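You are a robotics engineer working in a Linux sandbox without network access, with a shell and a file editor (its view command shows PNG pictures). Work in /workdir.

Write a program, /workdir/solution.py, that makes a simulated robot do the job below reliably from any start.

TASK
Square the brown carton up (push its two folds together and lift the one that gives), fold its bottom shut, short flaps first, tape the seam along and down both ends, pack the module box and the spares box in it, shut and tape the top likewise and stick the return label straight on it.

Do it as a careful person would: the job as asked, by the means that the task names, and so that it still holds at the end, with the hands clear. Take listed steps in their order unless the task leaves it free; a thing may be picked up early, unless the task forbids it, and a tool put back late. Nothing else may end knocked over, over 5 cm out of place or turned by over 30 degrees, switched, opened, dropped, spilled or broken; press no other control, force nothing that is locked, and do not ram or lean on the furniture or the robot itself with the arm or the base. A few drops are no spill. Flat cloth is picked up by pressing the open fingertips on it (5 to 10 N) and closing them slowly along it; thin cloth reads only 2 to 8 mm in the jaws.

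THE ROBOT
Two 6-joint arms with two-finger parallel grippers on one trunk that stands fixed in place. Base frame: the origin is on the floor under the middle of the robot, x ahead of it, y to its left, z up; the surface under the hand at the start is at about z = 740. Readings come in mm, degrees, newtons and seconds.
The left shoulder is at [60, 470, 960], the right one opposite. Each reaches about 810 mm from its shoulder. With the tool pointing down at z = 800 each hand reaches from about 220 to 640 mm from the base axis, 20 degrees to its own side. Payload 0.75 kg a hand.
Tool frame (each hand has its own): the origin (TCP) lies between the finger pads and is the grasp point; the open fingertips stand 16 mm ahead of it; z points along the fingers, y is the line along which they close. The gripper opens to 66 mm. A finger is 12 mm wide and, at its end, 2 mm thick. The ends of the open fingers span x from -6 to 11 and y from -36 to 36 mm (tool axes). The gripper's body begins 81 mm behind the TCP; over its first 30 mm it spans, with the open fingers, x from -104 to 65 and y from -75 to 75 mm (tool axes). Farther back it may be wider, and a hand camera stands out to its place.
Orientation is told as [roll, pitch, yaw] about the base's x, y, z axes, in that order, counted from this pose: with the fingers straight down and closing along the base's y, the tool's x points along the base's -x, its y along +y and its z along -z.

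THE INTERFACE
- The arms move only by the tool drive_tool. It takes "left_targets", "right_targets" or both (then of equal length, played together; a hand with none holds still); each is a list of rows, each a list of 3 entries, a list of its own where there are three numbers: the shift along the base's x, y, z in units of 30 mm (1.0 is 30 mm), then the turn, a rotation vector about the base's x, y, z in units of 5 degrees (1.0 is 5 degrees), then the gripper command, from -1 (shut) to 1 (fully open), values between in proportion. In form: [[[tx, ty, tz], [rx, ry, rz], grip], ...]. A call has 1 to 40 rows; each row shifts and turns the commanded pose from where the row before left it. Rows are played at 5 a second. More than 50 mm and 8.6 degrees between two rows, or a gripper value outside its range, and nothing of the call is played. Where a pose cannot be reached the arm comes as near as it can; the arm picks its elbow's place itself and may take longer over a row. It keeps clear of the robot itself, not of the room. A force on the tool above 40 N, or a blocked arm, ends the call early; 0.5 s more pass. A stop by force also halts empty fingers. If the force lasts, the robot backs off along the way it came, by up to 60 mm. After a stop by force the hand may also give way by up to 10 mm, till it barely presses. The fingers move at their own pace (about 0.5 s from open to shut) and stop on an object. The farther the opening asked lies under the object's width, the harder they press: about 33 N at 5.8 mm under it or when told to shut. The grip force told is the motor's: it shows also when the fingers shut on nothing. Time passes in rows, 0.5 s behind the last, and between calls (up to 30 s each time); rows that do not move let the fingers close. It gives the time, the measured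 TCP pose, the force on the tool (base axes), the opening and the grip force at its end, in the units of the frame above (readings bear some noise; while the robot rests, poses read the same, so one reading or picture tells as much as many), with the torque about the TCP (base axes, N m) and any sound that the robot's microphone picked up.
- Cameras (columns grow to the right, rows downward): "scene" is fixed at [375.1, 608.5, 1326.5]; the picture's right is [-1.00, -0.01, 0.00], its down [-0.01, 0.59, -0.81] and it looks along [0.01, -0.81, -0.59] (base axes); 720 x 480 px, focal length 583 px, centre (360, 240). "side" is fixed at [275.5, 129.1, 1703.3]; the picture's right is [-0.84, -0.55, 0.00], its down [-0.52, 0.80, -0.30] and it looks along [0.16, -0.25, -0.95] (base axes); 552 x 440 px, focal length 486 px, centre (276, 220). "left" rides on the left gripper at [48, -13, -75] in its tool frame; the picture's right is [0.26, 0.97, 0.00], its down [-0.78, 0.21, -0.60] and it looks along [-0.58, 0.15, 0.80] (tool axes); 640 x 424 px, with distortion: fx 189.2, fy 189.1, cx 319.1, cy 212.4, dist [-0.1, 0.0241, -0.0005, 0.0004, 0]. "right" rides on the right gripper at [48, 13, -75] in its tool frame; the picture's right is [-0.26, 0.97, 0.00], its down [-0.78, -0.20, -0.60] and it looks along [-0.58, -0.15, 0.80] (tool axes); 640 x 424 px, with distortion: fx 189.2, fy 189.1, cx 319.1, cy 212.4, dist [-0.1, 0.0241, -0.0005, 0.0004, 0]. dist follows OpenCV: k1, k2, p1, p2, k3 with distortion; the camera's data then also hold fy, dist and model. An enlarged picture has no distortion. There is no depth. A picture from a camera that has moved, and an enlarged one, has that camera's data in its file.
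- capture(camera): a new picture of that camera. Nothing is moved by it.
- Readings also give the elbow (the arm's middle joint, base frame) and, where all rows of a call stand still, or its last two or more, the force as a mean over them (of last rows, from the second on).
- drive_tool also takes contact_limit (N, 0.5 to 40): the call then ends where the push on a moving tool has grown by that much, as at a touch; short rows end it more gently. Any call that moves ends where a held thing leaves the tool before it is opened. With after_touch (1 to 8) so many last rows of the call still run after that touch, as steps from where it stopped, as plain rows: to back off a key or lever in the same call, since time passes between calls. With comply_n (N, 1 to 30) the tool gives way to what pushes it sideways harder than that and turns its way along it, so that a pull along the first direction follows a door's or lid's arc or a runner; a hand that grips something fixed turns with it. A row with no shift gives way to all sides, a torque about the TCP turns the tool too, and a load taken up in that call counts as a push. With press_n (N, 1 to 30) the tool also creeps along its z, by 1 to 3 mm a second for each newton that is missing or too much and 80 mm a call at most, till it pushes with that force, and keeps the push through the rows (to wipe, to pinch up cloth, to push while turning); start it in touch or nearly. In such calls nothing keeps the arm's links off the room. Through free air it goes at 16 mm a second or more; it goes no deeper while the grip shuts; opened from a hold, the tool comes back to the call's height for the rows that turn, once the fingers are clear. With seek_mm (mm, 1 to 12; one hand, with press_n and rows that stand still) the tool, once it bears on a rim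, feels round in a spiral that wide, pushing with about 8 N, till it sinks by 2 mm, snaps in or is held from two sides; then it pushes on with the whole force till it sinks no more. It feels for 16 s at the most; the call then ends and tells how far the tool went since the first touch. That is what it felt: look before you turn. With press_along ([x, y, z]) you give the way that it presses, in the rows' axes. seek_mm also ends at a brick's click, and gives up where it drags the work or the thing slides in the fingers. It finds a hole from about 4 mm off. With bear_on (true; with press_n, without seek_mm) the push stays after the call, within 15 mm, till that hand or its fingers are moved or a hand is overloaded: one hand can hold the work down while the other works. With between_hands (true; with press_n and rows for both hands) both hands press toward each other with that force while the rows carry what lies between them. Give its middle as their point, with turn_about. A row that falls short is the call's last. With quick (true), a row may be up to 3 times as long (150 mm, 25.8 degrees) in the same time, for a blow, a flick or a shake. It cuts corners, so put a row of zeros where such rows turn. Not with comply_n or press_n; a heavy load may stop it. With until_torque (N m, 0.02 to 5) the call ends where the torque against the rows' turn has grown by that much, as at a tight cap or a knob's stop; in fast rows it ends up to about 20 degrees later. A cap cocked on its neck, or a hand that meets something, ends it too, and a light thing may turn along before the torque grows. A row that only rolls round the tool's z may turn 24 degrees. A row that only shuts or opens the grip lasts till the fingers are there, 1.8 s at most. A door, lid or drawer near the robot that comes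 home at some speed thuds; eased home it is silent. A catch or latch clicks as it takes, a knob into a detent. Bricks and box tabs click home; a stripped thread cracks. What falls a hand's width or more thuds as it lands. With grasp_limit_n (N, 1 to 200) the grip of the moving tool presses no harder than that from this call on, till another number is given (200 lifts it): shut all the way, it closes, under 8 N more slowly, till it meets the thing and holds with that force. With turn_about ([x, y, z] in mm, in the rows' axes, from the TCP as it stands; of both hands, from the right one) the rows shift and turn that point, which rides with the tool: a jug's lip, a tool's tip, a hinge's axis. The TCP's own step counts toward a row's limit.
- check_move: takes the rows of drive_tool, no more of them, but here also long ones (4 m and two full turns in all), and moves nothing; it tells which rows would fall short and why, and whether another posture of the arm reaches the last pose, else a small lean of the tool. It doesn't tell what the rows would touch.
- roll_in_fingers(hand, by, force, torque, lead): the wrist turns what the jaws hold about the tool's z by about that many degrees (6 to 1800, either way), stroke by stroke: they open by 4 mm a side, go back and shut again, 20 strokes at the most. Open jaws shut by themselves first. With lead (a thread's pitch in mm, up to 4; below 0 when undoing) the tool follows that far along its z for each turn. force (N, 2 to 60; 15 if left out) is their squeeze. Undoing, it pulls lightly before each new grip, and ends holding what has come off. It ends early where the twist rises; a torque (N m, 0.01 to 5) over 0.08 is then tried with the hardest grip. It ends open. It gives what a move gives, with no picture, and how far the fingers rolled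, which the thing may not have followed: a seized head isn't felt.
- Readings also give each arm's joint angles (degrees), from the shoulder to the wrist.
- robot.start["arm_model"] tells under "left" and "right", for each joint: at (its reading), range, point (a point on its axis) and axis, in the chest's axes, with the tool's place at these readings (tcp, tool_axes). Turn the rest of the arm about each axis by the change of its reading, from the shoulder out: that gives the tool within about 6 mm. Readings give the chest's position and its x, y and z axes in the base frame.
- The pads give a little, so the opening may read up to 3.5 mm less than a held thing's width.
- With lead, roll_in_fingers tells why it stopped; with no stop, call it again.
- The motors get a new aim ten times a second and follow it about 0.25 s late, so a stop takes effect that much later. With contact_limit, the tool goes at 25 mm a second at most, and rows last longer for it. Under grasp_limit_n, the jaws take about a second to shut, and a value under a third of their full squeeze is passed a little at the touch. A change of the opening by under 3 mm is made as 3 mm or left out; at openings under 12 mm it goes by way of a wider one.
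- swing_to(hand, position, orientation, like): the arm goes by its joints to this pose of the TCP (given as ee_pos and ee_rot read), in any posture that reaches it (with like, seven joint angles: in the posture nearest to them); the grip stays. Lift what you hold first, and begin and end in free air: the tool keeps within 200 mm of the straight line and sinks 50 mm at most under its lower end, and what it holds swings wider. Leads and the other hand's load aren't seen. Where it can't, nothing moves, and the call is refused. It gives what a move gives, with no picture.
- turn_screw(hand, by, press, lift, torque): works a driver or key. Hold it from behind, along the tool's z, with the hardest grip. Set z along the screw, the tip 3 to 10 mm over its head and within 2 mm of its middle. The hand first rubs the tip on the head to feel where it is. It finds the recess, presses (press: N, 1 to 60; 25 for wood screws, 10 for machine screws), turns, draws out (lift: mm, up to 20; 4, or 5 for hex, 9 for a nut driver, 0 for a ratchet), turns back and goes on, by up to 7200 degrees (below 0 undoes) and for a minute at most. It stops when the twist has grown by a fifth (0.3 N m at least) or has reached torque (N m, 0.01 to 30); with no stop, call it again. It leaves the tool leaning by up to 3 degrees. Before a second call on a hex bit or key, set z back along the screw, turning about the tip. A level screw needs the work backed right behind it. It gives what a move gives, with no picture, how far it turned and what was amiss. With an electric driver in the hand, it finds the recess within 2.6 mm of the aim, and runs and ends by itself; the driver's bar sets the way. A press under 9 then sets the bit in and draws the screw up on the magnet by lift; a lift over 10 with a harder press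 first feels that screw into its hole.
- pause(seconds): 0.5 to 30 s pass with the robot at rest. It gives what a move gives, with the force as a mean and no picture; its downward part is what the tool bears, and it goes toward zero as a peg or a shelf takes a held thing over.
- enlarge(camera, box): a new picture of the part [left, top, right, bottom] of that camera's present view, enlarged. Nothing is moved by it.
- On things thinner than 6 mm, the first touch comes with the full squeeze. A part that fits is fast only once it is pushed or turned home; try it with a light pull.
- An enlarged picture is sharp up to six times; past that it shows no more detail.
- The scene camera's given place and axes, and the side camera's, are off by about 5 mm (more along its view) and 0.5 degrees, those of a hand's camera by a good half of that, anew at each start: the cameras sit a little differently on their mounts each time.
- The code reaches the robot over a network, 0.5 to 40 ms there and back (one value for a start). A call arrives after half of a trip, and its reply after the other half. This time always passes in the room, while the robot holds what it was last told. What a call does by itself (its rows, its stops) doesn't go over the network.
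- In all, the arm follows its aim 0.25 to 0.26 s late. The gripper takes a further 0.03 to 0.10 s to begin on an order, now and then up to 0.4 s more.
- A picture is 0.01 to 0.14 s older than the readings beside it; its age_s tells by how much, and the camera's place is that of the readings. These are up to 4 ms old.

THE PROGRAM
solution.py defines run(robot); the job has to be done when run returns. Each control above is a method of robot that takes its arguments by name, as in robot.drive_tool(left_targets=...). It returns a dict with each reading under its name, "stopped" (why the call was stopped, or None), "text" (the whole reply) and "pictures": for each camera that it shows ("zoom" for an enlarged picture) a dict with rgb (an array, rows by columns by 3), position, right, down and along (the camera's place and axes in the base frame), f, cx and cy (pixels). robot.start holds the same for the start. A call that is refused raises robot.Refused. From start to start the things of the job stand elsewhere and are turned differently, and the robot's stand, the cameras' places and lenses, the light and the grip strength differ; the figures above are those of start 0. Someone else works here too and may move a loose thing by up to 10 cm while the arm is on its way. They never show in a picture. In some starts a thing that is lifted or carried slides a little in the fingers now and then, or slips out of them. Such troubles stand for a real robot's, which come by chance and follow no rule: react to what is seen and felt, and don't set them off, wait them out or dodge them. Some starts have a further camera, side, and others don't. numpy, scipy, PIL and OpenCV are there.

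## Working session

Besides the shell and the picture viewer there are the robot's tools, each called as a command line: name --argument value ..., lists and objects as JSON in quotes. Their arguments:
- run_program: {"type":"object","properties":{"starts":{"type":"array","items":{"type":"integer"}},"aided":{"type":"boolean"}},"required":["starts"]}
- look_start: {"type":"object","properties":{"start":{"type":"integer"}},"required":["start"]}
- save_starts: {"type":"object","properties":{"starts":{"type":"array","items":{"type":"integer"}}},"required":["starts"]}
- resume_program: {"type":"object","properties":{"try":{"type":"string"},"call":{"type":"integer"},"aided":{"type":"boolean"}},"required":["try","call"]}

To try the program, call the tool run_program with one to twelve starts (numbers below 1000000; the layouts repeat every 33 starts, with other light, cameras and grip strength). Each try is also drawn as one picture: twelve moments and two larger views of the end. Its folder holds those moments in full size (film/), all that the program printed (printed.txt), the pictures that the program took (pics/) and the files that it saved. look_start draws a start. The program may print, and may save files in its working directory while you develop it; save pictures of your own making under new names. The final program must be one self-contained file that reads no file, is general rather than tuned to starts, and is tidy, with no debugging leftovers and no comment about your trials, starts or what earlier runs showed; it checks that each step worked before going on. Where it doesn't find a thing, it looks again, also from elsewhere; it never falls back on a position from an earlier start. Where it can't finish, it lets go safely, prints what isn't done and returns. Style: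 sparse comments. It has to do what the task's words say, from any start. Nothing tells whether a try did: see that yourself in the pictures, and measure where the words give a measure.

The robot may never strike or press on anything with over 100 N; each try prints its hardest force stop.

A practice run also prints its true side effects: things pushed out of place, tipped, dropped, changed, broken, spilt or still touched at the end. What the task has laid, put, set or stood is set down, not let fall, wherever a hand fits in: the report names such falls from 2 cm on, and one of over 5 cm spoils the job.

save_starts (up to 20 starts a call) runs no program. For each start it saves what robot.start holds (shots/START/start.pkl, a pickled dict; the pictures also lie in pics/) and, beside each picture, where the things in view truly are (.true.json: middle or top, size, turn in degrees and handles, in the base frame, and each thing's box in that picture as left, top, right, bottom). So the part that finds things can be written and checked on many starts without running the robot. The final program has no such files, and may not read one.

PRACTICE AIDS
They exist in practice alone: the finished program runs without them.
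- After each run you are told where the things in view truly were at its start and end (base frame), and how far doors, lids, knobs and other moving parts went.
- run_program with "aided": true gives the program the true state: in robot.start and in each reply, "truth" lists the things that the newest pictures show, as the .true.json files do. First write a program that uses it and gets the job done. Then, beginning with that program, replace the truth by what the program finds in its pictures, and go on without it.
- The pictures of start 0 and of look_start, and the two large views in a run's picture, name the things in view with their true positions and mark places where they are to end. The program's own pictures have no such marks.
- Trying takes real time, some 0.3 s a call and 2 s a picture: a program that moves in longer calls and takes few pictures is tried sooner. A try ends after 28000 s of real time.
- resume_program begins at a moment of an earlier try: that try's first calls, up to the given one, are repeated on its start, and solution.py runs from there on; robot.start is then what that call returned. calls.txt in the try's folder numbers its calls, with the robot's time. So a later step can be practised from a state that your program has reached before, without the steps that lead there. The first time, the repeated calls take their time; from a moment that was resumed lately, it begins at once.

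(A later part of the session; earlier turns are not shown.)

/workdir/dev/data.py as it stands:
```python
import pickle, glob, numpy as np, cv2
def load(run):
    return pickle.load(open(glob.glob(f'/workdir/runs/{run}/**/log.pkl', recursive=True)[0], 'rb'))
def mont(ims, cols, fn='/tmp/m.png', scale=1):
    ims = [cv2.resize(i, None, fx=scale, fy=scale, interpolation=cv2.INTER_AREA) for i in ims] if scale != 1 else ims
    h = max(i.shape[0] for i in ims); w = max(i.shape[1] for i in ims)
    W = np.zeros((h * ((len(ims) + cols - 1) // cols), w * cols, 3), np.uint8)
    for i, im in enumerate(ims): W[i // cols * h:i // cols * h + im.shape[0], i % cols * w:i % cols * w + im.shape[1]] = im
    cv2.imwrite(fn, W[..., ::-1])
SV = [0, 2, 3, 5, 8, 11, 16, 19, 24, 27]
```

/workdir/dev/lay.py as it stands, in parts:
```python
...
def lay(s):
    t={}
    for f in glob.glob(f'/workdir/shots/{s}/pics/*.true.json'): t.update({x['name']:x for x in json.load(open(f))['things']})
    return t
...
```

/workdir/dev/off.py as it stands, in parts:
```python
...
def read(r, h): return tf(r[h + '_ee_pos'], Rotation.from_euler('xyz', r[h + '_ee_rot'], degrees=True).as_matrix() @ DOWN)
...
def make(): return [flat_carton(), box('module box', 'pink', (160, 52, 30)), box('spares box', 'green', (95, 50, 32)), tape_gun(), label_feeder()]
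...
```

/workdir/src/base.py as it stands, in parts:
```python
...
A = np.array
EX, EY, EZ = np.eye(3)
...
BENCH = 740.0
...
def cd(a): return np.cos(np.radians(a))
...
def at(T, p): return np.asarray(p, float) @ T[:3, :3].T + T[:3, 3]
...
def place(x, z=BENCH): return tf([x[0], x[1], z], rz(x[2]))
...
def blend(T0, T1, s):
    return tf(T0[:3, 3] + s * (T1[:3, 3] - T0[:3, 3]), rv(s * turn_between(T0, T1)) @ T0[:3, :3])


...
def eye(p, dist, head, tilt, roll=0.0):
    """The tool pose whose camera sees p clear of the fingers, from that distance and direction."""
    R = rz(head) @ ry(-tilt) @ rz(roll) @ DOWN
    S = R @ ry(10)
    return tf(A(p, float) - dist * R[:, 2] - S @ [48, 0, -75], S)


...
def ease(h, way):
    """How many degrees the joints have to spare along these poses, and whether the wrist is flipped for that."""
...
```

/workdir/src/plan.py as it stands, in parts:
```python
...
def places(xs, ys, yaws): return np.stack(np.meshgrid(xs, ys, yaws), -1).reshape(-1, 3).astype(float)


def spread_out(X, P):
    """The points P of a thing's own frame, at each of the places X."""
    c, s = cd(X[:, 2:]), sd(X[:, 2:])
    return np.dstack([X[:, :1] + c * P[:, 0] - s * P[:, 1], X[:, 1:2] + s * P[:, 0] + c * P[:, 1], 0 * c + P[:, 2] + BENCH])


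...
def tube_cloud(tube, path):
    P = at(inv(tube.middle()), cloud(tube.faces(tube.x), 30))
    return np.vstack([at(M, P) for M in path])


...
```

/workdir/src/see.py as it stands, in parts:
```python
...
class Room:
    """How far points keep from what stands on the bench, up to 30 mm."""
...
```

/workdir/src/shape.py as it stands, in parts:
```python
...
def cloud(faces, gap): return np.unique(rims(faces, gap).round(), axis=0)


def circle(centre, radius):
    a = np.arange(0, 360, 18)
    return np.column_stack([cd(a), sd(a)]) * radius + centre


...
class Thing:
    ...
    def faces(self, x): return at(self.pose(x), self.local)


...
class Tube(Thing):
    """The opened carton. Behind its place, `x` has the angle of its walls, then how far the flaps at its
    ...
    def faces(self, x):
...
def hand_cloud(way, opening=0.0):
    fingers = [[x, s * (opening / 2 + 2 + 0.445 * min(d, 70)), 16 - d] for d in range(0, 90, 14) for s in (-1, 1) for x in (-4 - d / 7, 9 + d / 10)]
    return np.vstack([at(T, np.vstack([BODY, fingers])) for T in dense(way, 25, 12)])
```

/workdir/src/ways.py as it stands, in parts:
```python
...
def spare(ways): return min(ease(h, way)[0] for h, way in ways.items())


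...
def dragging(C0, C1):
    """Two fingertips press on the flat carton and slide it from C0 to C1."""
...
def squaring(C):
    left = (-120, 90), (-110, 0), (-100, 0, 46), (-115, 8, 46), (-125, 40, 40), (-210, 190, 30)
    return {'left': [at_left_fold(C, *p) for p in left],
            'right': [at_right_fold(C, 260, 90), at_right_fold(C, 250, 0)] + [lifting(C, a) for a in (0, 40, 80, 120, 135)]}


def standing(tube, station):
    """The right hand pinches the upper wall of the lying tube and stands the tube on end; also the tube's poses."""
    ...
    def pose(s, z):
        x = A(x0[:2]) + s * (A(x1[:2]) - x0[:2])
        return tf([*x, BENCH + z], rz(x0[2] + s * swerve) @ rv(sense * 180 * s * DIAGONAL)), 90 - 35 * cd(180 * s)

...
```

```bash
cd /workdir; cat dev/job2.py dev/job3.py dev/job4.py; tail -40 runs/079_start28/solution.py
```

```text
def fork(M, h, k, tilt, roll, out=0., w=40.):
    """Half open fingers astride an upright edge of the carton M; k picks the diagonal."""
    s = SG[h]; head = 90 + 90 * s - 45 * k
    return M @ tool(A([103.5 * s, -73.5 * s * k, 0]) + (w / 2 - out - 6 * abs(cd(tilt))) * rz(head)[:, 0], head, tilt, roll)
def flip_way(M, spot, sense, roll=180, lean=35, high=960):
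    d = unit([89.4, -59.4, 0]); y0 = yaw_of(M)
    dy = wrap(spot[2] - (y0 - 67.2), 180)
    p0, p1 = M[:3, 3], A([spot[0], spot[1], TABLE + 167 - (M[2, 3] - TABLE)])
    def pose(s, z): 
        p = p0 + s * (p1 - p0); p[2] = z
        return tf(p, rz(y0 + s * dy) @ rv(sense * 180 * s * d)), 90 - lean * cd(180 * s)
    Ms = [pose(0, p0[2]), pose(0, p0[2] + 50)] + [pose(s, np.interp(s, [0, .15, .7, 1], [p0[2] + 70, high, high, p1[2] + 90])) for s in np.linspace(0, 1, 19)] + [pose(1, p1[2] + 20), pose(1, p1[2])]
    return Ms, {h: [up(fork(M, h, 1, 90 - lean, roll, 45), 60), fork(M, h, 1, 90 - lean, roll, 35)] + [fork(m, h, 1, t, roll) for m, t in Ms] + [fork(Ms[-1][0], h, 1, 90 + lean, roll, 35)] for h in HANDS}
def flip(b, U, spot):
    M = tf([U[0, 3], U[1, 3], TABLE + 97], U[:3, :3])
    Ms, W = max((flip_way(M, spot, s) for s in (1, -1)), key=lambda w: min(ease(h, w[1][h])[0] for h in HANDS))
    part = lambda i, j: {h: W[h][i:j] for h in HANDS}
    def squeeze(i, f=7):
        d = Ms[i][0][:3, :3] @ unit([89.4, -59.4, 0]); return dict(fl=f * d, fr=-f * d)
    b.go(gl=0.21, gr=0.21); b.enter(floor=900, **W); b.go(**part(1, 2)); b.settle(*HANDS)
    b.go(**part(2, 3), step=6); b.go(**squeeze(0), rows=4, hold=1); true_pose(b)
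    b.go(**part(3, 5), step=15); b.snap('s', 'side', centre=M[:3, 3], size=260)
    b.go(**part(5, 14), **squeeze(11)); b.snap('s', 'side', centre=M[:3, 3], size=260)
    b.go(**part(14, -2), **squeeze(-1), hold=1); b.snap('s', 'side', centre=M[:3, 3], size=260)
    b.go(**part(-2, -1), step=6, hold=1); b.snap('s', 'side', centre=M[:3, 3], size=260)
    b.go(**squeeze(0, 0), rows=3); b.go(**part(-1, None), step=10)
    b.go(**{h: up(W[h][-1], 100) for h in HANDS})
    return true_pose(b, tf([spot[0], spot[1], TABLE + 51.5], Ms[-1][0][:3, :3] @ rx(-90)))
def on_flap(U, s, a, x, tilt=0, roll=0, r=45):
    """Fingers astride the long flap at side s, folded in by a."""
    return U @ tf([0, 71.75 * s, 0], rx(s * a)) @ tool([x, 0, r], 0, tilt, roll)
def back(T, d): return T @ tf([0, 0, -d])
def best(h, ways): return max(ways, key=lambda w: ease(h, w)[0])
def slide(b, U, V):
    Us = [blend(U, V, s) for s in np.linspace(0, 1, 7)]
    R = lambda U, a, roll: on_flap(U, -1, a, 10, -15, roll)
    L = lambda a: on_flap(V, 1, a, -70, 45)
    way = best('right', [[back(R(U, 0, r), 60), R(U, 0, r)] + [up(R(u, 0, r), 4) for u in Us] + [R(V, a, r) for a in range(0, -61, -10)] for r in (0, 180)])
    b.go(gr=0.2, gl=0.2); b.enter(floor=U[2, 3] + 90, right=way); b.go(right=way[1], step=15, hold=1); b.go(gr=-1, rows=4)
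    b.go(right=way[2:10], step=20, hold=1); true_pose(b)
    lw = [back(L(0), 60)] + [L(a) for a in range(0, -61, -10)]
    b.say('HIT', [round(apart(l, r, 40, 0)) for l, r in zip(lw[1:], way[9:])])
    b.enter(floor=U[2, 3] + 60, left=lw); b.go(left=lw[1], step=15, hold=1); b.go(gl=-1, rows=4)
    b.go(left=lw[2:], right=way[10:], hold=1); true_pose(b)
    b.go(left=lw[-2:3:-1], right=way[-2:11:-1]); b.go(gl=0.3, gr=0.3, rows=3)
    b.go(**{h: back(b.cmd[h], 60) for h in HANDS}); return true_pose(b)
def thing(b, name):
    t = b.truth[name]; return tf(t['centre'], rz(t['yaw'])), A(t['size'])
def carry(b, h, P, Q, size, high):
    """Take the box at P from above and set it down at Q."""
    def way(yaw, turn, tilt):
        G = tf(R=rz(yaw)) @ tool([0, 0, size[2] / 2 - 18], 0, tilt); p, q = P @ G, Q @ rz4(turn) @ G
        over = lambda T: up(T, high - tip(T)[2])
        return [up(p, 70), p, over(p), over(q), q]
    w = best(h, [way(y, t, tilt) for y in (0, 180) for t in (0, 180) for tilt in (0,)])
    b.go(**{'g' + h[0]: 1}); b.enter(floor=high, **{h: w}); b.go(**{h: up(w[1], 28)}); b.settle(h)
    b.go(**{h: w[1]}, step=10, hold=1); b.go(**{'g' + h[0]: -1}, rows=6, grasp_limit_n=18)
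    b.load[h] = (1.5, np.zeros(3))
    b.go(**{h: w[2]}, step=20, hold=1); b.look(h, 's'); b.report()
    b.go(**{h: w[3]}); b.settle(h); b.go(**{h: up(w[4], 20)}, step=20); b.load[h] = (0, np.zeros(3)); b.go(**{h: w[4]}, step=5, hold=1); b.look(h, 's'); true_pose(b)
    b.go(**{'g' + h[0]: 1}, rows=3, grasp_limit_n=200); b.go(**{h: w[3]}, step=20); b.look(h, 's')
    b.say([(n, t['centre'], t['yaw'], t['tilt']) for n, t in b.now.items() if 'box' in n])
rz4 = lambda a: tf(R=rz(a))
def shut(b, U, a0):
    ex, ey = U[:3, 0], U[:3, 1]
    def R(a, r=55):
        i, z = arc_at(a, r); return U @ tf([101.75 - i - 33, -3, z - 4 + 16], axes(-EZ, -EX))
    def L(a):
        i, z = arc_at(a, np.interp(a, [60, 105], [55, 38])); return U @ tool([-101.75 + i - 2, -38, z - 4], 0, np.interp(a, [0, 90], [35, 42]), 90)
    mid = lambda: U @ tf([0, -3, -30 + 16], axes(-EZ, -EX))
    b.go(gl=-1, gr=1); b.enter(floor=U[2, 3] + 82, left=[up(L(-15), 70), L(-15), L(105)], right=[up(R(-12), 50), R(-12), mid()])
    b.go(left=L(-15), right=R(-12)); b.go(left=L(0), right=R(0), step=8)
    b.go(left=L(15), right=R(15), fl=4 * ex, fr=-4 * ex, step=5)
    b.go(left=[L(a) for a in range(30, 106, 15)], right=[R(a) for a in np.linspace(30, 108, 6)], fl=-5 * EZ, fr=-4 * EZ, step=10)
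    b.go(right=mid(), step=6, hold=1); B, _, _ = true_pose(b); U = opening(B)
    N = lambda a: on_flap(U, 1, a, -78, 45)
    b.go(left=[L(60), up(L(0), 45)], fl=0 * EZ, fr=-7 * EZ); b.enter(floor=U[2, 3] + 20, left=[up(back(N(a0), 60), 10), N(a0), N(25), N(50)])
    b.go(gl=0.1, rows=2); b.go(left=N(a0), step=15, hold=1); b.go(gl=-1, rows=4); true_pose(b)
    b.go(left=[N(a) for a in np.linspace(a0, 50, 12)], fl=-7 * EZ, hold=1); true_pose(b)
    b.go(right=up(b.cmd['right'], 110), fr=0 * EZ, step=15)
    z = U[2, 3]; B, _, _ = true_pose(b); U = opening(B); U[2, 3] = z; ex, ey = U[:3, 0], U[:3, 1]
    def F(a):
        i, z = arc_at(a, np.interp(a, [30, 90], [58, 42])); return U @ tool([10, -71.75 + i - np.interp(a, [-30, 0, 30], [18, 7, 2]), z], 150, 25, 180)
    b.go(gr=-1); b.enter(floor=U[2, 3] + 82, right=[up(F(a0 - 15), 50), F(a0 - 15), F(90)]); b.go(right=F(a0 - 15))
    b.go(right=F(a0), step=8); b.go(right=[F(a) for a in np.linspace(a0 + 15, 15, 3)], fl=-4 * ey - 7 * EZ, fr=5 * ey, step=6)
    b.go(right=[F(a) for a in range(30, 91, 10)], left=[N(a) for a in (50, 48, 42, 36, 30, 25, 25)], fl=0 * EZ, fr=-10 * EZ, step=8, hold=1); true_pose(b)
    def H(a):
        i, z = arc_at(a, np.interp(a, [30, 90], [58, 38.5])); return U @ tool([-55, 71.75 - i - 33, z + 2], 0, 40, 0)
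    b.go(gl=1, rows=3)
    b.go(left=H(20)); true_pose(b)
    b.go(left=[H(a) for a in range(30, 91, 10)], fl=-14 * EZ, step=8, hold=1); true_pose(b)
    b.go(right=up(b.cmd['right'], 100), fr=0 * EZ)
def tape(b, G):
    B, _, _ = true_pose(b); U = opening(B); ex = U[:3, 0]
    b.go(right=tf([0, -120, 30]) @ b.cmd['right'])
    H = pick_gun(b, G); b.point['right'] = at(H, ROLLER)
    T = lambda X, z, lean: U @ gun_pose([X, 0, z], 180, lean) @ inv(H)
    def see(X, z=0):
        b.snap('s', 'scene', centre=at(U, [X, 0, z]), size=130)
        b.say('roller', at(inv(U) @ b.pose('right') @ H, ROLLER).round(1))
    b.enter(floor=U[2, 3] + 45, right=[T(150, 0, 25), T(116, -45, 35), T(116, 14, 30), T(0, 14, 0), T(-112, 14, -45), T(-116, -60, -58), T(-116, -60, -30)])
    b.go(right=T(132, -45, 35)); b.settle('right')
    b.go(right=T(115.5, -45, 35), step=5); b.go(fr=-6 * ex, fl=4 * ex - 14 * EZ, rows=4, hold=1); see(100)
    b.go(right=T(115.5, -2, 35), step=6); b.go(right=T(112, 22, 33), fr=-4 * ex, fl=-14 * EZ, step=4)
    b.go(right=T(75, 20, 25), fr=-2 * ex, step=6); b.go(right=T(65, 15.5, 20), fr=-2 * ex - 5 * EZ, rows=3)
    b.go(right=T(25, 15.5, 10), step=8, hold=1); see(30)
    S = lambda z: U @ tool([-70, 55, z], -50, 45, 0)
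    b.go(left=up(b.cmd['left'], 30), fl=0 * EZ, step=10); b.go(left=S(35), gl=0)
    b.go(left=S(3.5), step=8); b.go(fl=-16 * EZ, rows=3, hold=1); see(0)
    b.go(right=[T(-50, 15.5, -20), T(-85, 15.5, -45)], step=8, hold=1); see(-80)
    b.go(right=[T(-112, 15, -50), T(-124, 3, -55), T(-124, -20, -58)], fr=0 * EZ, fl=-3 * ex - 16 * EZ, step=5, hold=1); see(-100)
    b.go(right=T(-115.5, -20, -58), fr=6 * ex, rows=4, hold=1)
    b.go(right=T(-115.5, -60, -58), step=4, hold=1); see(-100, -30)
    b.go(right=T(-115.5, -60, -30), turn=3, hold=1)
    b.go(right=T(-140, -60, -35), fr=0 * ex, fl=-10 * EZ, step=8); see(-100, -30)
    b.go(right=[T(-140, 50, -25), T(0, 70, 0)]); b.go(right=tf([0, -150, 30]) @ b.cmd['right'])
    put_gun(b, G)
    b.go(left=up(b.cmd['left'], 15), fl=0 * EZ, step=5); b.go(left=up(b.cmd['left'], 45), gl=1)
def label(b, P, U):
    """P: the label on the feeder, y from its free end inward."""
    def pinch(P, y, z=0, tilt=68, roll=90): return P @ tool([0, y, z], 90, tilt, roll)
    Q = U @ tf([0, -33, 3.5], rz(-90))
    way = best('left', [[pinch(P, -100, 60, roll=r), pinch(P, -70, 8, roll=r), pinch(P, -35, roll=r), pinch(P, -45, 50, roll=r), pinch(P, -100, 100, roll=r), pinch(Q, -35, 70, roll=r), pinch(Q, -35, 3, roll=r)] for r in (90, -90)])
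    b.go(gl=-0.2); b.enter(floor=800, left=way); b.go(left=way[1]); b.settle('left'); b.look('left', 's')
    b.go(left=way[2], step=8, hold=1); b.go(gl=-1, rows=4); b.look('left', 's'); tell(b)
    b.go(left=pinch(P, -36, 12), step=4, hold=1); b.snap('s', 'side', centre=P[:3, 3], size=110); tell(b)
    b.go(left=way[3], step=6, hold=1); b.snap('s', 'side', centre=P[:3, 3], size=110); tell(b)
    b.go(left=way[4], step=15, hold=1); b.look('left', 's'); tell(b)
    b.go(left=way[5], hold=2); b.settle('left'); b.look('left', 's'); tell(b)
    b.enter(floor=900, right=[eye(at(U, [0, -33, 40]), 200, 90, 60)]); zoom(b, 'right', at(U, [0, -33, 40]), 110, 's'); tell(b)
def tell(b): b.say([(t['centre'], t['yaw'], t['tilt'], t['size'], t['foot_top_z']) for n, t in b.now.items() if n == 'return label'])
    b.go(right=T(-115.5, -60, -58), step=4, hold=1); see(-100, -30)
    b.go(right=T(-115.5, -60, -30), turn=3, hold=1)
    b.go(right=T(-140, -60, -35), fr=0 * ex, fl=-10 * EZ, step=8); see(-100, -30)
    b.go(right=[T(-140, 50, -25), T(0, 70, 0)]); b.go(right=tf([0, -150, 30]) @ b.cmd['right'])
    put_gun(b, G)
    b.go(left=up(b.cmd['left'], 15), fl=0 * EZ, step=5); b.go(left=up(b.cmd['left'], 45), gl=1)
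def label(b, P, U):
    """P: the label on the feeder, y from its free end inward."""
    def pinch(P, y, z=0, tilt=68, roll=90): return P @ tool([0, y, z], 90, tilt, roll)
    Q = U @ tf([0, -33, 3.5], rz(-90))
    way = best('left', [[pinch(P, -100, 60, roll=r), pinch(P, -70, 8, roll=r), pinch(P, -35, roll=r), pinch(P, -45, 50, roll=r), pinch(P, -100, 100, roll=r), pinch(Q, -35, 70, roll=r), pinch(Q, -35, 3, roll=r)] for r in (90, -90)])
    b.go(gl=-0.2); b.enter(floor=800, left=way); b.go(left=way[1]); b.settle('left'); b.look('left', 's')
    b.go(left=way[2], step=8, hold=1); b.go(gl=-1, rows=4); b.look('left', 's'); tell(b)
    b.go(left=pinch(P, -36, 12), step=4, hold=1); b.snap('s', 'side', centre=P[:3, 3], size=110); tell(b)
    b.go(left=way[3], step=6, hold=1); b.snap('s', 'side', centre=P[:3, 3], size=110); tell(b)
    b.go(left=way[4], step=15, hold=1); b.look('left', 's'); tell(b)
    b.go(left=way[5], hold=2); b.settle('left'); b.look('left', 's'); tell(b)
    b.enter(floor=900, right=[eye(at(U, [0, -33, 40]), 200, 90, 60)]); zoom(b, 'right', at(U, [0, -33, 40]), 110, 's'); tell(b)
def tell(b): b.say([(t['centre'], t['yaw'], t['tilt'], t['size'], t['foot_top_z']) for n, t in b.now.items() if n == 'return label'])
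def main(b):
    B, _, _ = true_pose(b); U = opening(B)
    Q = U @ tf([0, -33, 1.75], rz(-90))
    roll = min((90, -90), key=lambda r: np.linalg.norm(vr((Q @ tool([0, 0, 0], 90, 68, r))[:3, :3] @ b.cmd['left'][:3, :3].T)))
    L = lambda y, z, t=68: Q @ tool([0, y, z], 90, t, roll)
    arc = lambda a: L(50 - 85 * cd(a), 85 * sd(a) + 1, 62 + a / 5)
    def see():
        b.snap('s', 'scene', centre=Q[:3, 3], size=110); tell(b)
    b.go(left=up(arc(32), 12)); b.settle('left'); b.go(left=arc(30), step=4, hold=1); see()
    b.go(left=[arc(a) for a in (25, 20, 15, 10, 6)], step=4, hold=1); see()
    R = lambda y, z: Q @ tool([0, y, z], -90, 25, 0)
    b.go(gr=0.1); b.enter(floor=900, right=[R(40, 50), R(-40, 0)])
    def pat(y, stay=False):
        b.go(right=R(y, 15), step=15); b.go(right=R(y, 3), step=6); b.go(fr=-6 * EZ, rows=2, hold=1)
        if not stay: b.go(right=R(y, 15), fr=0 * EZ)
    pat(40); pat(15, True); see()
    b.go(left=L(-35, 14, 62), gl=-0.6, rows=4); see()
    b.go(left=L(-70, 14, 62), step=5, hold=1); see()
    b.go(left=L(-120, 80, 62)); b.go(right=R(15, 15), fr=0 * EZ); see()
    pat(-10); pat(-30); pat(-44); b.go(right=R(20, 90)); see()
    b.enter(floor=900, right=[eye(at(U, [0, -33, 0]), 170, 90, 70)]); zoom(b, 'right', at(U, [0, -33, 0]), 130, 's'); tell(b)
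```

```bash
cd /workdir/dev; ls /tmp/cal*.pkl /tmp/m*.png; cat lib1.py | sed -n 1,325p | grep -n "def " | head -60; cat state.py resume.py
```

```text
/tmp/cal.pkl
/tmp/cal0.pkl
/tmp/cal11.pkl
/tmp/cal16.pkl
/tmp/cal19.pkl
/tmp/cal2.pkl
/tmp/cal24.pkl
/tmp/cal27.pkl
/tmp/cal3.pkl
/tmp/cal5.pkl
/tmp/cal8.pkl
/tmp/m.png
/tmp/m0.png
/tmp/m11.png
/tmp/m2.png
11:def unit(v):
14:def rv(v):
16:def vr(R):
18:def rz(a): return rv([0, 0, a])
19:def ry(a): return rv([0, a, 0])
20:def rx(a): return rv([a, 0, 0])
21:def tf(p=(0, 0, 0), R=None):
26:def inv(T): return tf(-T[:3, :3].T @ T[:3, 3], T[:3, :3].T)
27:def at(T, p): return np.asarray(p, float) @ T[:3, :3].T + T[:3, 3]
28:def wrap(a, period=360.0): return (a + period / 2) % period - period / 2
29:def axes(z, y):
32:def blend(T0, T1, s):
34:def read_pose(r, h):
41:def chain(h, q):
50:def fk(h, q): return chain(h, q)[0]
51:def jac(h, q):
54:def ik(h, T, flip=False):
69:def follow(h, T, q0):
75:def joints(r, h): return np.delete(A(r[h + '_joint angles'], float), 2)
76:def margin(h, T, flip=False):
82:    def __init__(s, p):
87:    def project(s, X, T=None):
96:    def rays(s, uv, T=None):
103:    def on_plane(s, uv, z, T=None):
109:def tool(p, head, tilt=0., roll=0.):
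113:def tip(T): return at(T, [0, 0, 16])
118:def lead(h, q, push, load, point=(0, 0, 16)):
121:    def torque(p, F, n=6): return (ax * np.cross(p - P, F)).sum(1) * (np.arange(6) < n) / 1000
126:    def __init__(s, robot, dq=None, state=None):
139:    def say(s, *a):
141:    def pose(s, h):
144:    def angles(s, h, T):
148:    def force(s, h): return A(s.last[h + '_contact_force'])
149:    def width(s, h): return s.last[h + '_gripper_width']
150:    def call(s, name, **k):
155:    def record(s, tag, r):
157:    def save(s): pickle.dump(s.log, open('log.pkl', 'wb'))
158:    def look(s, cam, tag='', box=None):
166:    def report(s):
173:    def snap(s, tag, cam='scene', centre=None, size=220):
182:    def go(s, left=None, right=None, gl=None, gr=None, fl=None, fr=None, step=30., turn=6., hold=0, rows=1, **k):
230:    def hop(s, h, q):
238:    def enter(s, floor=900., **ways):
253:    def settle(s, *hs, tol=1.0, n=3):
263:    def shift(s, h, d, **k):
267:def run(robot):
273:def zoom(b, h, P, w, tag, v=None):
277:def eye(P, dist, head, tilt, roll=0.):
283:def track(h, poses, q):
293:def ease(h, poses):
305:def wrist(T): return at(T, [0, 0, -L3])
306:def lowest(T): return at(T, HULL)[:, 2].min()
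308:def arc(h, q0, q1, floor):
313:    def angles(s, more):
319:    def lack(q):

import base64
STATE = pickle.loads(base64.b64decode(b'gASVMQgAAAAAAAB9lCiMA2NtZJR9lCiMBGxlZnSUjBZudW1weS5fY29yZS5tdWx0aWFycmF5lIwMX3JlY29uc3RydWN0lJOUjAVudW1weZSMB25kYXJyYXmUk5RLAIWUQwFilIeUUpQoSwFLBEsEhpRoB4wFZHR5cGWUk5SMAmY4lImIh5RSlChLA4wBPJROTk5K/////0r/////SwB0lGKJQ4ADupM5bUPmv88kRhifONG/fcehStxP5T8snxVlmwx1QD5BHspV/Oa/fLCY6hWu0D+Mx9SXaqTkvyfahTZwZ2XAvrjSzCOtlLxWy5d5favtv3uW5e6N+de/Qhb71aKrjEAAAAAAAAAAAAAAAAAAAAAAAAAAAAAAAAAAAAAAAADwP5R0lGKMBXJpZ2h0lGgGaAlLAIWUaAuHlFKUKEsBSwRLBIaUaBOJQ4CtC1tJxhG0PAEAAAAAAPC/DjuVezEQvDzdvrskWkl3QBNz4DCkOua/svQJ4zCXijw4TaXm1ATnP+Bo1dUKPXLAOE2l5tQE57/6joNuiKXDvBJz4DCkOua/RppYLh4DjkAAAAAAAAAAAAAAAAAAAAAAAAAAAAAAAAAAAAAAAADwP5R0lGJ1jANyYXeUfZQoaANoBmgJSwCFlGgLh5RSlChLAUsESwSGlGgTiUOAFNmzMRrm5b9J8Wx1rtPPv5E0STNJ7+U/c3B3GmtOdUDeah1X+FLnv30DXixWndA/BW9P4MNF5L8gqufyxP9kwKI3nU9Y6pS/r1XalWrc7b9Y6nBrDvjWv4el/QsXFI1AAAAAAAAAAAAAAAAAAAAAAAAAAAAAAAAAAAAAAAAA8D+UdJRiaBhoBmgJSwCFlGgLh5RSlChLAUsESwSGlGgTiUOAXAoMWE9CqD8pHz5nyPbvv5ZyZ8w1h2A/s3xscZExd0DnUlnpJ6TmvwoSN/EVdKC/3hMtNBeX5j9e5UbceUxywKUQGn0NkOa/vqL/8jzbob9lNJSQG6rmv/5YOAKhDI5AAAAAAAAAAAAAAAAAAAAAAAAAAAAAAAAAAAAAAAAA8D+UdJRidYwDd2F5lH2UKGgDaAZoCUsAhZRoC4eUUpQoSwFLBoWUaBOJQzAAAAAAAADwvwAAAAAAAPA/AAAAAAAA8L8AAAAAAADwvwAAAAAAAPA/AAAAAAAA8L+UdJRiaBhoBmgJSwCFlGgLh5RSlChLAUsGhZRoEIwCZjiUiYiHlFKUKEsDaBROTk5K/////0r/////SwB0lGKJQzAAAAAAAADwvwAAAAAAAPC/AAAAAAAA8D8AAAAAAADwPwAAAAAAAPA/AAAAAAAA8L+UdJRidYwEcHVzaJR9lChoA2gGaAlLAIWUaAuHlFKUKEsBSwOFlGgQjAJmOJSJiIeUUpQoSwNoFE5OTkr/////Sv////9LAHSUYolDGAAAAAAAAAAAAAAAAAAAAAAAAAAAAAAAAJR0lGJoGGgGaAlLAIWUaAuHlFKUKEsBSwOFlGgQjAJmOJSJiIeUUpQoSwNoFE5OTkr/////Sv////9LAHSUYolDGAAAAAAAAAAAAAAAAAAAAAAAAAAAAAAAAJR0lGJ1jARsb2FklH2UKGgDSwBoBmgJSwCFlGgLh5RSlChLAUsDhZRoUYlDGAAAAAAAAAAAAAAAAAAAAAAAAAAAAAAAAJR0lGKGlGgYSwBoBmgJSwCFlGgLh5RSlChLAUsDhZRoO4lDGAAAAAAAAAAAAAAAAAAAAAAAAAAAAAAAAJR0lGKGlHWMBGdyaXCUfZQoaANK/////2gYRz/gAAAAAAAAdYwBbpRNeAGMAmRxlH2UKGgDaAZoCUsAhZRoC4eUUpQoSwFLBoWUaBCMAmY4lImIh5RSlChLA2gUTk5OSv////9K/////0sAdJRiiUMwmpmZmZmZub8zMzMzMzPjP83MzMzMzOy/MzMzMzMz478AAAAAAAD4PwAAAAAAAPg/lHSUYmgYaAZoCUsAhZRoC4eUUpQoSwFLBoWUaHCJQzAAAAAAAADgv5qZmZmZmcm/AAAAAAAAAABmZmZmZmb2P5qZmZmZmdk/MzMzMzMz8z+UdJRidYwEbWVtb5R9lCiMAUKUaAZoCUsAhZRoC4eUUpQoSwFLBEsEhpRoE4lDgPXfOgdV/OY/fKwcldcIUD8KPj2RbEPmv1vE8a6yuHhALiDQfGxD5r8RS3aikHs8v6WpXDpW/Oa/pXLUv2fGZsDA0HC/wnhQv+GEMMz+/+8/ZOS/J+gpOD8VSx26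r6+IQAAAAAAAAAAAAAAAAAAAAAAAAAAAAAAAAAAAAAAAAPA/lHSUYowBSJRoBmgJSwCFlGgLh5RSlChLAUsESwSGlGgQjAJmOJSJiIeUUpQoSwNoFE5OTkr/////Sv////9LAHSUYolDgA7XY5S5D+Q/B1wUMyamobxUSe2SQe7oPwDU6CPO6EBAVgdyOAghlrwAAAAAAADwv/Fi4xkJgJu8QGWfKIteMMBUSe2SQe7oPwAAAAAAAAAADtdjlLkP5L+oRq2MLhhAQAAAAAAAAAAAAAAAAAAAAAAAAAAAAAAAAAAAAAAAAPA/lHSUYnWMBXBvaW50lH2UKIwEbGVmdJRoBmgJSwCFlGgLh5RSlChLAUsDhZRoEIwCZjiUiYiHlFKUKEsDaBROTk5K/////0r/////SwB0lGKJQxgAAAAAAAAAAAAAAAAAAAAAAAAAAAAAMECUdJRijAVyaWdodJRoBmgJSwCFlGgLh5RSlChLAUsDhZRoO4lDGAAAAAAAAAAAAAAAAAAAAAAAAAAAAAAwQJR0lGJ1dS4='))
STATE['fixed'] = {c: View({**p, 'rgb': np.zeros(p['rgb'], np.uint8)}) for c, p in pickle.loads(base64.b64decode(b'gASVcwYAAAAAAAB9lCiMBXNjZW5llH2UKIwIcG9zaXRpb26UjBZudW1weS5fY29yZS5tdWx0aWFycmF5lIwMX3JlY29uc3RydWN0lJOUjAVudW1weZSMB25kYXJyYXmUk5RLAIWUQwFilIeUUpQoSwFLA4WUaAeMBWR0eXBllJOUjAJmOJSJiIeUUpQoSwOMATyUTk5OSv////9K/////0sAdJRiiUMYZmZmZmYGZ0CamZmZmd2GwJqZmZmZ/ZVAlHSUYowFcmlnaHSUaAZoCUsAhZRoC4eUUpQoSwFLA4WUaBOJQxhzaJHtfD/tP4V80LNZ9dm/AAAAAAAAAACUdJRijARkb3dulGgGaAlLAIWUaAuHlFKUKEsBSwOFlGgTiUMYduCcEaW90b9a9bnaiv3jv1yPwvUoXOe/lHSUYowFYWxvbmeUaAZoCUsAhZRoC4eUUpQoSwFLA4WUaBOJQxhPHhZqTfPSP7aEfNCzWeU/rBxaZDvf5b+UdJRijAFmlEdAgkWZmZmZmowCY3iUR0B2gAAAAAAAjAJjeZRHQG4AAAAAAACMBWFnZV9zlEc/uNT987ZFoowDcmdilE3gAU3QAksDh5R1jAVyaWdodJR9lCiMCHBvc2l0aW9ulGgGaAlLAIWUaAuHlFKUKEsBSwOFlGgTiUMYMzMzMzMLc0AAAAAAAGBqwGZmZmZmopFAlHSUYowFcmlnaHSUaAZoCUsAhZRoC4eUUpQoSwFLA4WUaBOJQxj+1HjpJjHQPxTQRNjw9O4/7Q2+MJkqiL+UdJRijARkb3dulGgGaAlLAIWUaAuHlFKUKEsBSwOFlGgTiUMYzojS3uAL6T+/fR04Z0TJv4iFWtO84+I/lHSUYowFYWxvbmeUaAZoCUsAhZRoC4eUUpQoSwFLA4WUaBOJQxik374OnDPiPwWjkjoBTcS/T0ATYcPT6b+UdJRiaC1HQGemZmZmZmaMAmN4lEdAc/GZmZmZmowCY3mUR0BqjMzMzMzNjAJmeZRHQGejMzMzMzOMBGRpc3SUaAZoCUsAhZRoC4eUUpQoSwFLBYWUaBOJQyiamZmZmZm5vz2bVZ+rrZg//Knx0k1iQL8tQxzr4jY6PwAAAAAAAAAAlHSUYowFbW9kZWyUjAZyYWRpYWyUjAVhZ2Vfc5RHP6WBBiTdLxtoMU2oAU2AAksDh5R1jARsZWZ0lH2UKIwIcG9zaXRpb26UaAZoCUsAhZRoC4eUUpQoSwFLA4WUaBOJQxhmZmZmZuZxQM3MzMzM7FhAMzMzMzMNkUCUdJRijAVyaWdodJRoBmgJSwCFlGgLh5RSlChLAUsDhZRoE4lDGA+cM6K0N9C/Tx4Wak3z7j/SAN4CCYqPP5R0lGKMBGRvd26UaAZoCUsAhZRoC4eUUpQoSwFLA4WUaBOJQxhGJXUCmgjpP6AaL90kBsk/P1dbsb/s4j+UdJRijAVhbG9uZ5RoBmgJSwCFlGgLh5RSlChLAUsDhZRoE4lDGEvqBDQRNuI/EhQ/xty1xD9cIEHxY8zpv5R0lGJoLUdAZ6ZmZmZmZowCY3iUR0Bz8ZmZmZmajAJjeZRHQGqMzMzMzM2MAmZ5lEdAZ6MzMzMzM4wEZGlzdJRoBmgJSwCFlGgLh5RSlChLAUsFhZRoE4lDKJqZmZmZmbm/PZtVn6utmD/8qfHSTWJAvy1DHOviNjo/AAAAAAAAAACUdJRijAVtb2RlbJSMBnJhZGlhbJ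SMBWFnZV9zlEc/q6XjU/fO2WgxTagBTYACSwOHlHWMBHNpZGWUfZQojAhwb3NpdGlvbpRoBmgJSwCFlGgLh5RSlChLAUsDhZRoE4lDGDMzMzMzO3fAmpmZmZmZkMCamZmZmRWeQJR0lGKMBXJpZ2h0lGgGaAlLAIWUaAuHlFKUKEsBSwOFlGgTiUMY07zjFB3J6T9PHhZqTfPivwAAAAAAAAAAlHSUYowEZG93bpRoBmgJSwCFlGgLh5RSlChLAUsDhZRoE4lDGCPb+X5qvNi/okW28/3U4L8gY+5aQj7ov5R0lGKMBWFsb25nlGgGaAlLAIWUaAuHlFKUKEsBSwOFlGgTiUMYEhQ/xty13D/wp8ZLN4njP4iFWtO84+S/lHSUYmgtR0CC4zMzMzMzjAJjeJRHQHFAAAAAAACMAmN5lEdAa4AAAAAAAIwFYWdlX3OURz+wo9cKPXCkaDFNuAFNKAJLA4eUdXUu')).items()}
# usage: resume.py run call  -> writes state.py
import sys,pickle,base64,numpy as np
run,n=sys.argv[1],int(sys.argv[2])
L=pickle.load(open(f'/workdir/runs/{run}/log.pkl','rb'))
e=[e for e in L if e['n']<=n][-1]; st=dict(e['state']); st['n']=n
start=int(run.split('start')[1])
d=pickle.load(open(f'/workdir/shots/{start}/start.pkl','rb'))
fx={c:{k:(v if k!='rgb' else v.shape) for k,v in p.items()} for c,p in d['pictures'].items()}
open('/workdir/dev/state.py','w').write(f"\nimport base64\nSTATE = pickle.loads(base64.b64decode({base64.b64encode(pickle.dumps(st))!r}))\nSTATE['fixed'] = {{c: View({{**p, 'rgb': np.zeros(p['rgb'], np.uint8)}}) for c, p in pickle.loads(base64.b64decode({base64.b64encode(pickle.dumps(fx))!r})).items()}}\n")
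```

View /workdir/start0/pics/000_scene.png

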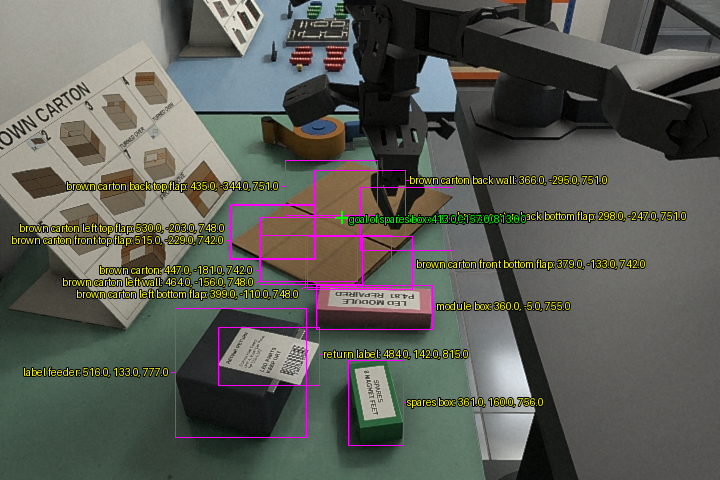

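```bash
cd /workdir/dev; cat > p2.py <<'E'
exec(open('off.py').read())
ims = []
for s in map(int, sys.argv[1:]):
    X, _, front, H = pickle.load(open(f'/tmp/cal{s}.pkl', 'rb')); T = make(); H[:, GRID[0, :, 1] < -500] = 0
    for th, x in zip(T, X): th.x = x
    flat, module, spares, gun, feeder = T
    station = A([np.clip(front + 170, 380, 430), -178, -46]); room = Room(H, [gun, feeder])
    C0, slab = flat.pose(), cloud(flat.local, 15)
    tubes = [Tube('lying', [0, 0, 0], a) for a in (45, 90, 135)]
    hands = [low(hand_cloud(way), 130) for way in squaring(np.eye(4)).values()]
    parts = hands + [low(np.vstack([slab] + [cloud(t.faces(t.x), 20) - BENCH * EZ for t in tubes]), 130)]
    X = np.vstack([flat.x, places(np.arange(280, 500, 15), np.arange(-230, 61, 15), np.arange(-125, -34, 7.5))])
    X = X[(spread_out(X, A([[-110, 0, 0], [255, 0, 0]]))[..., 0].min(1) > front + 30) & (X[:, 0] + 70 * cd(X[:, 2]) > front + 95)]
    clear = A([room(P).min() for x in np.array_split(X, 40) for P in spread_out(x, np.vstack(parts))])
    print(s, front, flat.x, len(X), (clear >= 10).sum())
    X = X[clear >= 10]
    near = room(at(C0, slab)).clip(0, 10) - 5
    from collections import Counter
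    why = Counter()
    for x in X[::3]:
        C, tube = place(x), Tube('lying', x, 80)
        swept = A([at(blend(C0, C, s), slab) for s in np.linspace(0, 1, 9)])
        way, path = standing(tube, station); carried = tube_cloud(tube, path)
        why[((room(swept) < near).any(), spare(squaring(C)) < 8, ease('right', way)[0] <= 8, room(carried).min() <= 10, room(hand_cloud(way, 66)).min() <= 10, spare(dragging(C0, C)) <= 4)] += 1
    for k, v in why.most_common(): print(A(k).astype(int), v)
    im = cv2.applyColorMap(np.clip(np.sqrt(H) * 15, 0, 255).astype(np.uint8), cv2.COLORMAP_JET)[..., ::-1].copy(); im[H == 0] = 255; im[GRID[..., 0] < front] = 190
    im = cv2.resize(im, None, fx=2, fy=2, interpolation=cv2.INTER_NEAREST)
    for th, xx, c in [(t, t.x, (0, 0, 0)) for t in T]:
        for f in th.faces(xx): cv2.polylines(im, [((f[:, :2] - GRID[0, 0]) / CELL * 2)[:, ::-1].astype(np.int32)], True, c)
    for x in X: cv2.circle(im, tuple(((x[:2] - GRID[0, 0]) / CELL * 2)[::-1].astype(int)), 1, (255, 0, 0), -1)
    ims.append(im[::-1, ::-1])
mont(ims, 2, f'/tmp/m.png')
E
OMP_NUM_THREADS=1 python3 p2.py 16 19
```

```text
16 195.0 [428.1 -74.3 -65.2] 3341 51
[1 1 0 0 0 0] 7
[1 0 0 0 0 0] 6
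[0 1 0 0 0 0] 1
[1 0 1 0 0 0] 1
[1 1 0 1 0 0] 1
[1 0 0 1 0 0] 1
19 245.0 [ 498.6 -185.2 -123.7] 2501 73
[1 1 0 0 0 1] 10
[0 1 0 0 0 1] 4
[1 0 0 1 0 1] 4
[1 0 0 0 0 1] 3
[1 1 0 1 0 1] 3
[1 1 1 0 0 1] 1
```

View /tmp/m.png

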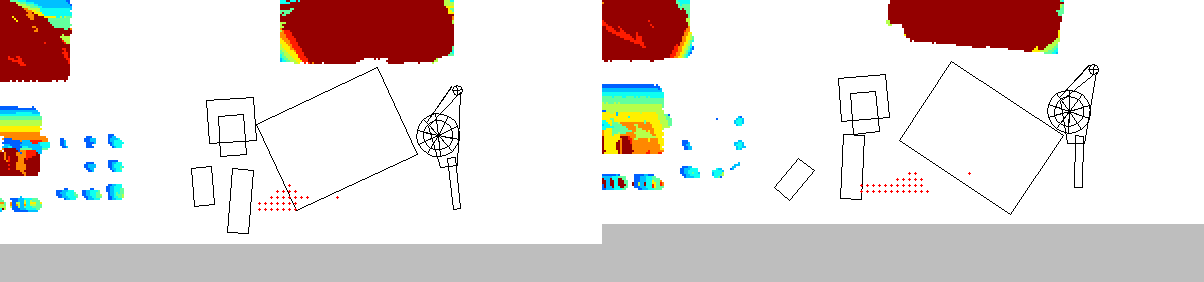

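```bash
cd /workdir/dev; cat lay.py; ls ../shots | tr '\n' ' '; python3 lay.py 2>&1 | head -40
```

```text
import json,glob,numpy as np,cv2
def lay(s):
    t={}
    for f in glob.glob(f'/workdir/shots/{s}/pics/*.true.json'): t.update({x['name']:x for x in json.load(open(f))['things']})
    return t
if __name__=='__main__':
    ims=[]
    for s in range(33):
        t=lay(s); im=np.full((150,270,3),255,np.uint8)
        P=lambda p:np.c_[(500-np.array(p)[:,1])*.2,(850-np.array(p)[:,0])*.2].astype(np.int32)
        def rect(c,yaw,x0,x1,y0,y1,col):
            a=np.radians(yaw);R=np.array([[np.cos(a),-np.sin(a)],[np.sin(a),np.cos(a)]])
            cv2.fillPoly(im,[P(np.array([[x0,y0],[x1,y0],[x1,y1],[x0,y1]])@R.T+c[:2])],col)
        for x in (200,300,400,500,600): cv2.line(im,(0,int((850-x)*.2)),(270,int((850-x)*.2)),(225,225,225))
        for y in (0,-470,470): cv2.line(im,(int((500-y)*.2),0),(int((500-y)*.2),150),(225,225,225))
        for n,x in t.items():
            if n=='brown carton': rect(x['centre'],x['yaw'],-103,243,-119,119,(90,140,190))
            elif 'carton' not in n and 'size' in x and 'label'!=n[-5:]:
                col={'module box':(180,140,230),'spares box':(60,160,60),'label feeder':(50,50,50),'blue tape gun':(220,120,30),'leaflet':(170,170,170)}.get(n,(0,0,255))
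                rect(x['centre'],x['yaw'],-x['size'][0]/2,x['size'][0]/2,-x['size'][1]/2,x['size'][1]/2,col)
        cv2.putText(im,str(s),(2,14),0,.5,(0,0,0)); cv2.rectangle(im,(0,0),(269,149),(0,0,0)); ims.append(im)
    ims+=[ims[0]*0]*2
    cv2.imwrite('/tmp/m.png',np.vstack([np.hstack(ims[i:i+5]) for i in range(0,35,5)]))
0 1 10 11 12 13 14 15 16 17 18 19 2 20 21 22 23 24 25 26 27 28 29 3 30 31 32 33 34 35 36 37 38 39 4 5 6 7 8 9 
```

```bash
cd /workdir/dev; python3 -c "
from lay import lay
for s in range(33):
    t=lay(s); print(s, [(n[:8], [round(v) for v in x['centre'][:2]], round(x['yaw'])) for n,x in t.items() if n in ('brown carton','blue tape gun','return label','leaflet')])
print(lay(0).keys(), lay(0).get('leaflet'))
"; python3 - <<'E'
import pickle
for s in [0, 2, 3, 5, 8, 11, 16, 19, 24, 27]: print(s, pickle.load(open(f'/tmp/cal{s}.pkl','rb'))[2], end='; ')
E
```

```text
0 [('brown ca', [447, -181], -125), ('return l', [484, 142], -106)]
1 [('brown ca', [426, -99], -57), ('return l', [566, 150], -96)]
2 [('brown ca', [378, -168], -40), ('return l', [575, 125], -97)]
3 [('brown ca', [384, -143], -80), ('return l', [470, 93], -104)]
4 [('brown ca', [301, -203], -77), ('return l', [508, 25], -86), ('blue tap', [501, -562], 4)]
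5 [('return l', [579, 130], -62)]
6 [('brown ca', [412, -171], -133), ('return l', [462, 28], -81), ('leaflet', [695, -242], -89)]
7 [('return l', [583, 100], -90)]
8 [('brown ca', [463, -96], -76), ('return l', [637, 142], -61)]
9 [('return l', [566, 118], -102)]
10 [('return l', [633, 100], -90)]
11 [('brown ca', [365, -53], -112), ('return l', [472, 250], -82)]
12 [('brown ca', [480, -192], -111), ('return l', [546, 42], -96)]
13 [('brown ca', [341, -153], -52), ('return l', [503, 104], -78)]
14 [('brown ca', [497, -85], -97), ('return l', [472, 193], -95)]
15 [('brown ca', [319, -3], -101), ('return l', [503, 219], -114)]
16 [('brown ca', [432, -74], -66), ('return l', [470, 124], -86), ('blue tap', [435, -404], 6)]
17 [('brown ca', [433, 13], -86), ('return l', [582, 251], -87)]
18 [('brown ca', [281, -21], -75), ('return l', [413, 285], -74)]
19 [('return l', [524, 49], -85)]
20 [('brown ca', [402, -32], -115), ('return l', [487, 223], -104)]
21 [('brown ca', [523, -113], -110), ('return l', [541, 191], -102)]
22 [('brown ca', [388, -74], -103), ('return l', [488, 211], -102)]
23 [('brown ca', [368, -159], -66), ('return l', [550, 26], -123)]
24 [('brown ca', [337, -168], -77), ('return l', [446, 153], -93), ('blue tap', [432, -463], -3)]
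25 [('brown ca', [320, 15], -103), ('return l', [462, 329], -106)]
26 [('brown ca', [537, -128], -123), ('return l', [589, 100], -88)]
27 [('brown ca', [441, -144], -88), ('return l', [486, 153], -98)]
28 [('brown ca', [359, -160], -90), ('return l', [446, 105], -68)]
29 [('brown ca', [380, -180], -90), ('return l', [483, 50], -90)]
30 [('brown ca', [378, -121], -83), ('return l', [562, 155], -88)]
31 [('brown ca', [486, -153], -113), ('return l', [610, 60], -78)]
32 [('brown ca', [508, -159], -87), ('return l', [525, 88], -96), ('blue tap', [469, -479], 15)]
dict_keys(['brown carton', 'module box', 'brown carton inside', 'spares box', 'return label', 'label feeder', 'brown carton back bottom flap', 'brown carton left bottom flap', 'brown carton front bottom flap', 'brown carton back wall', 'brown carton left wall', 'brown carton back top flap', 'brown carton left top flap', 'brown carton front top flap', 'power socket', 'guide pin']) None
0 250.0; 2 240.0; 3 200.0; 5 300.0; 8 295.0; 11 195.0; 16 195.0; 19 245.0; 24 195.0; 27 195.0; 
```

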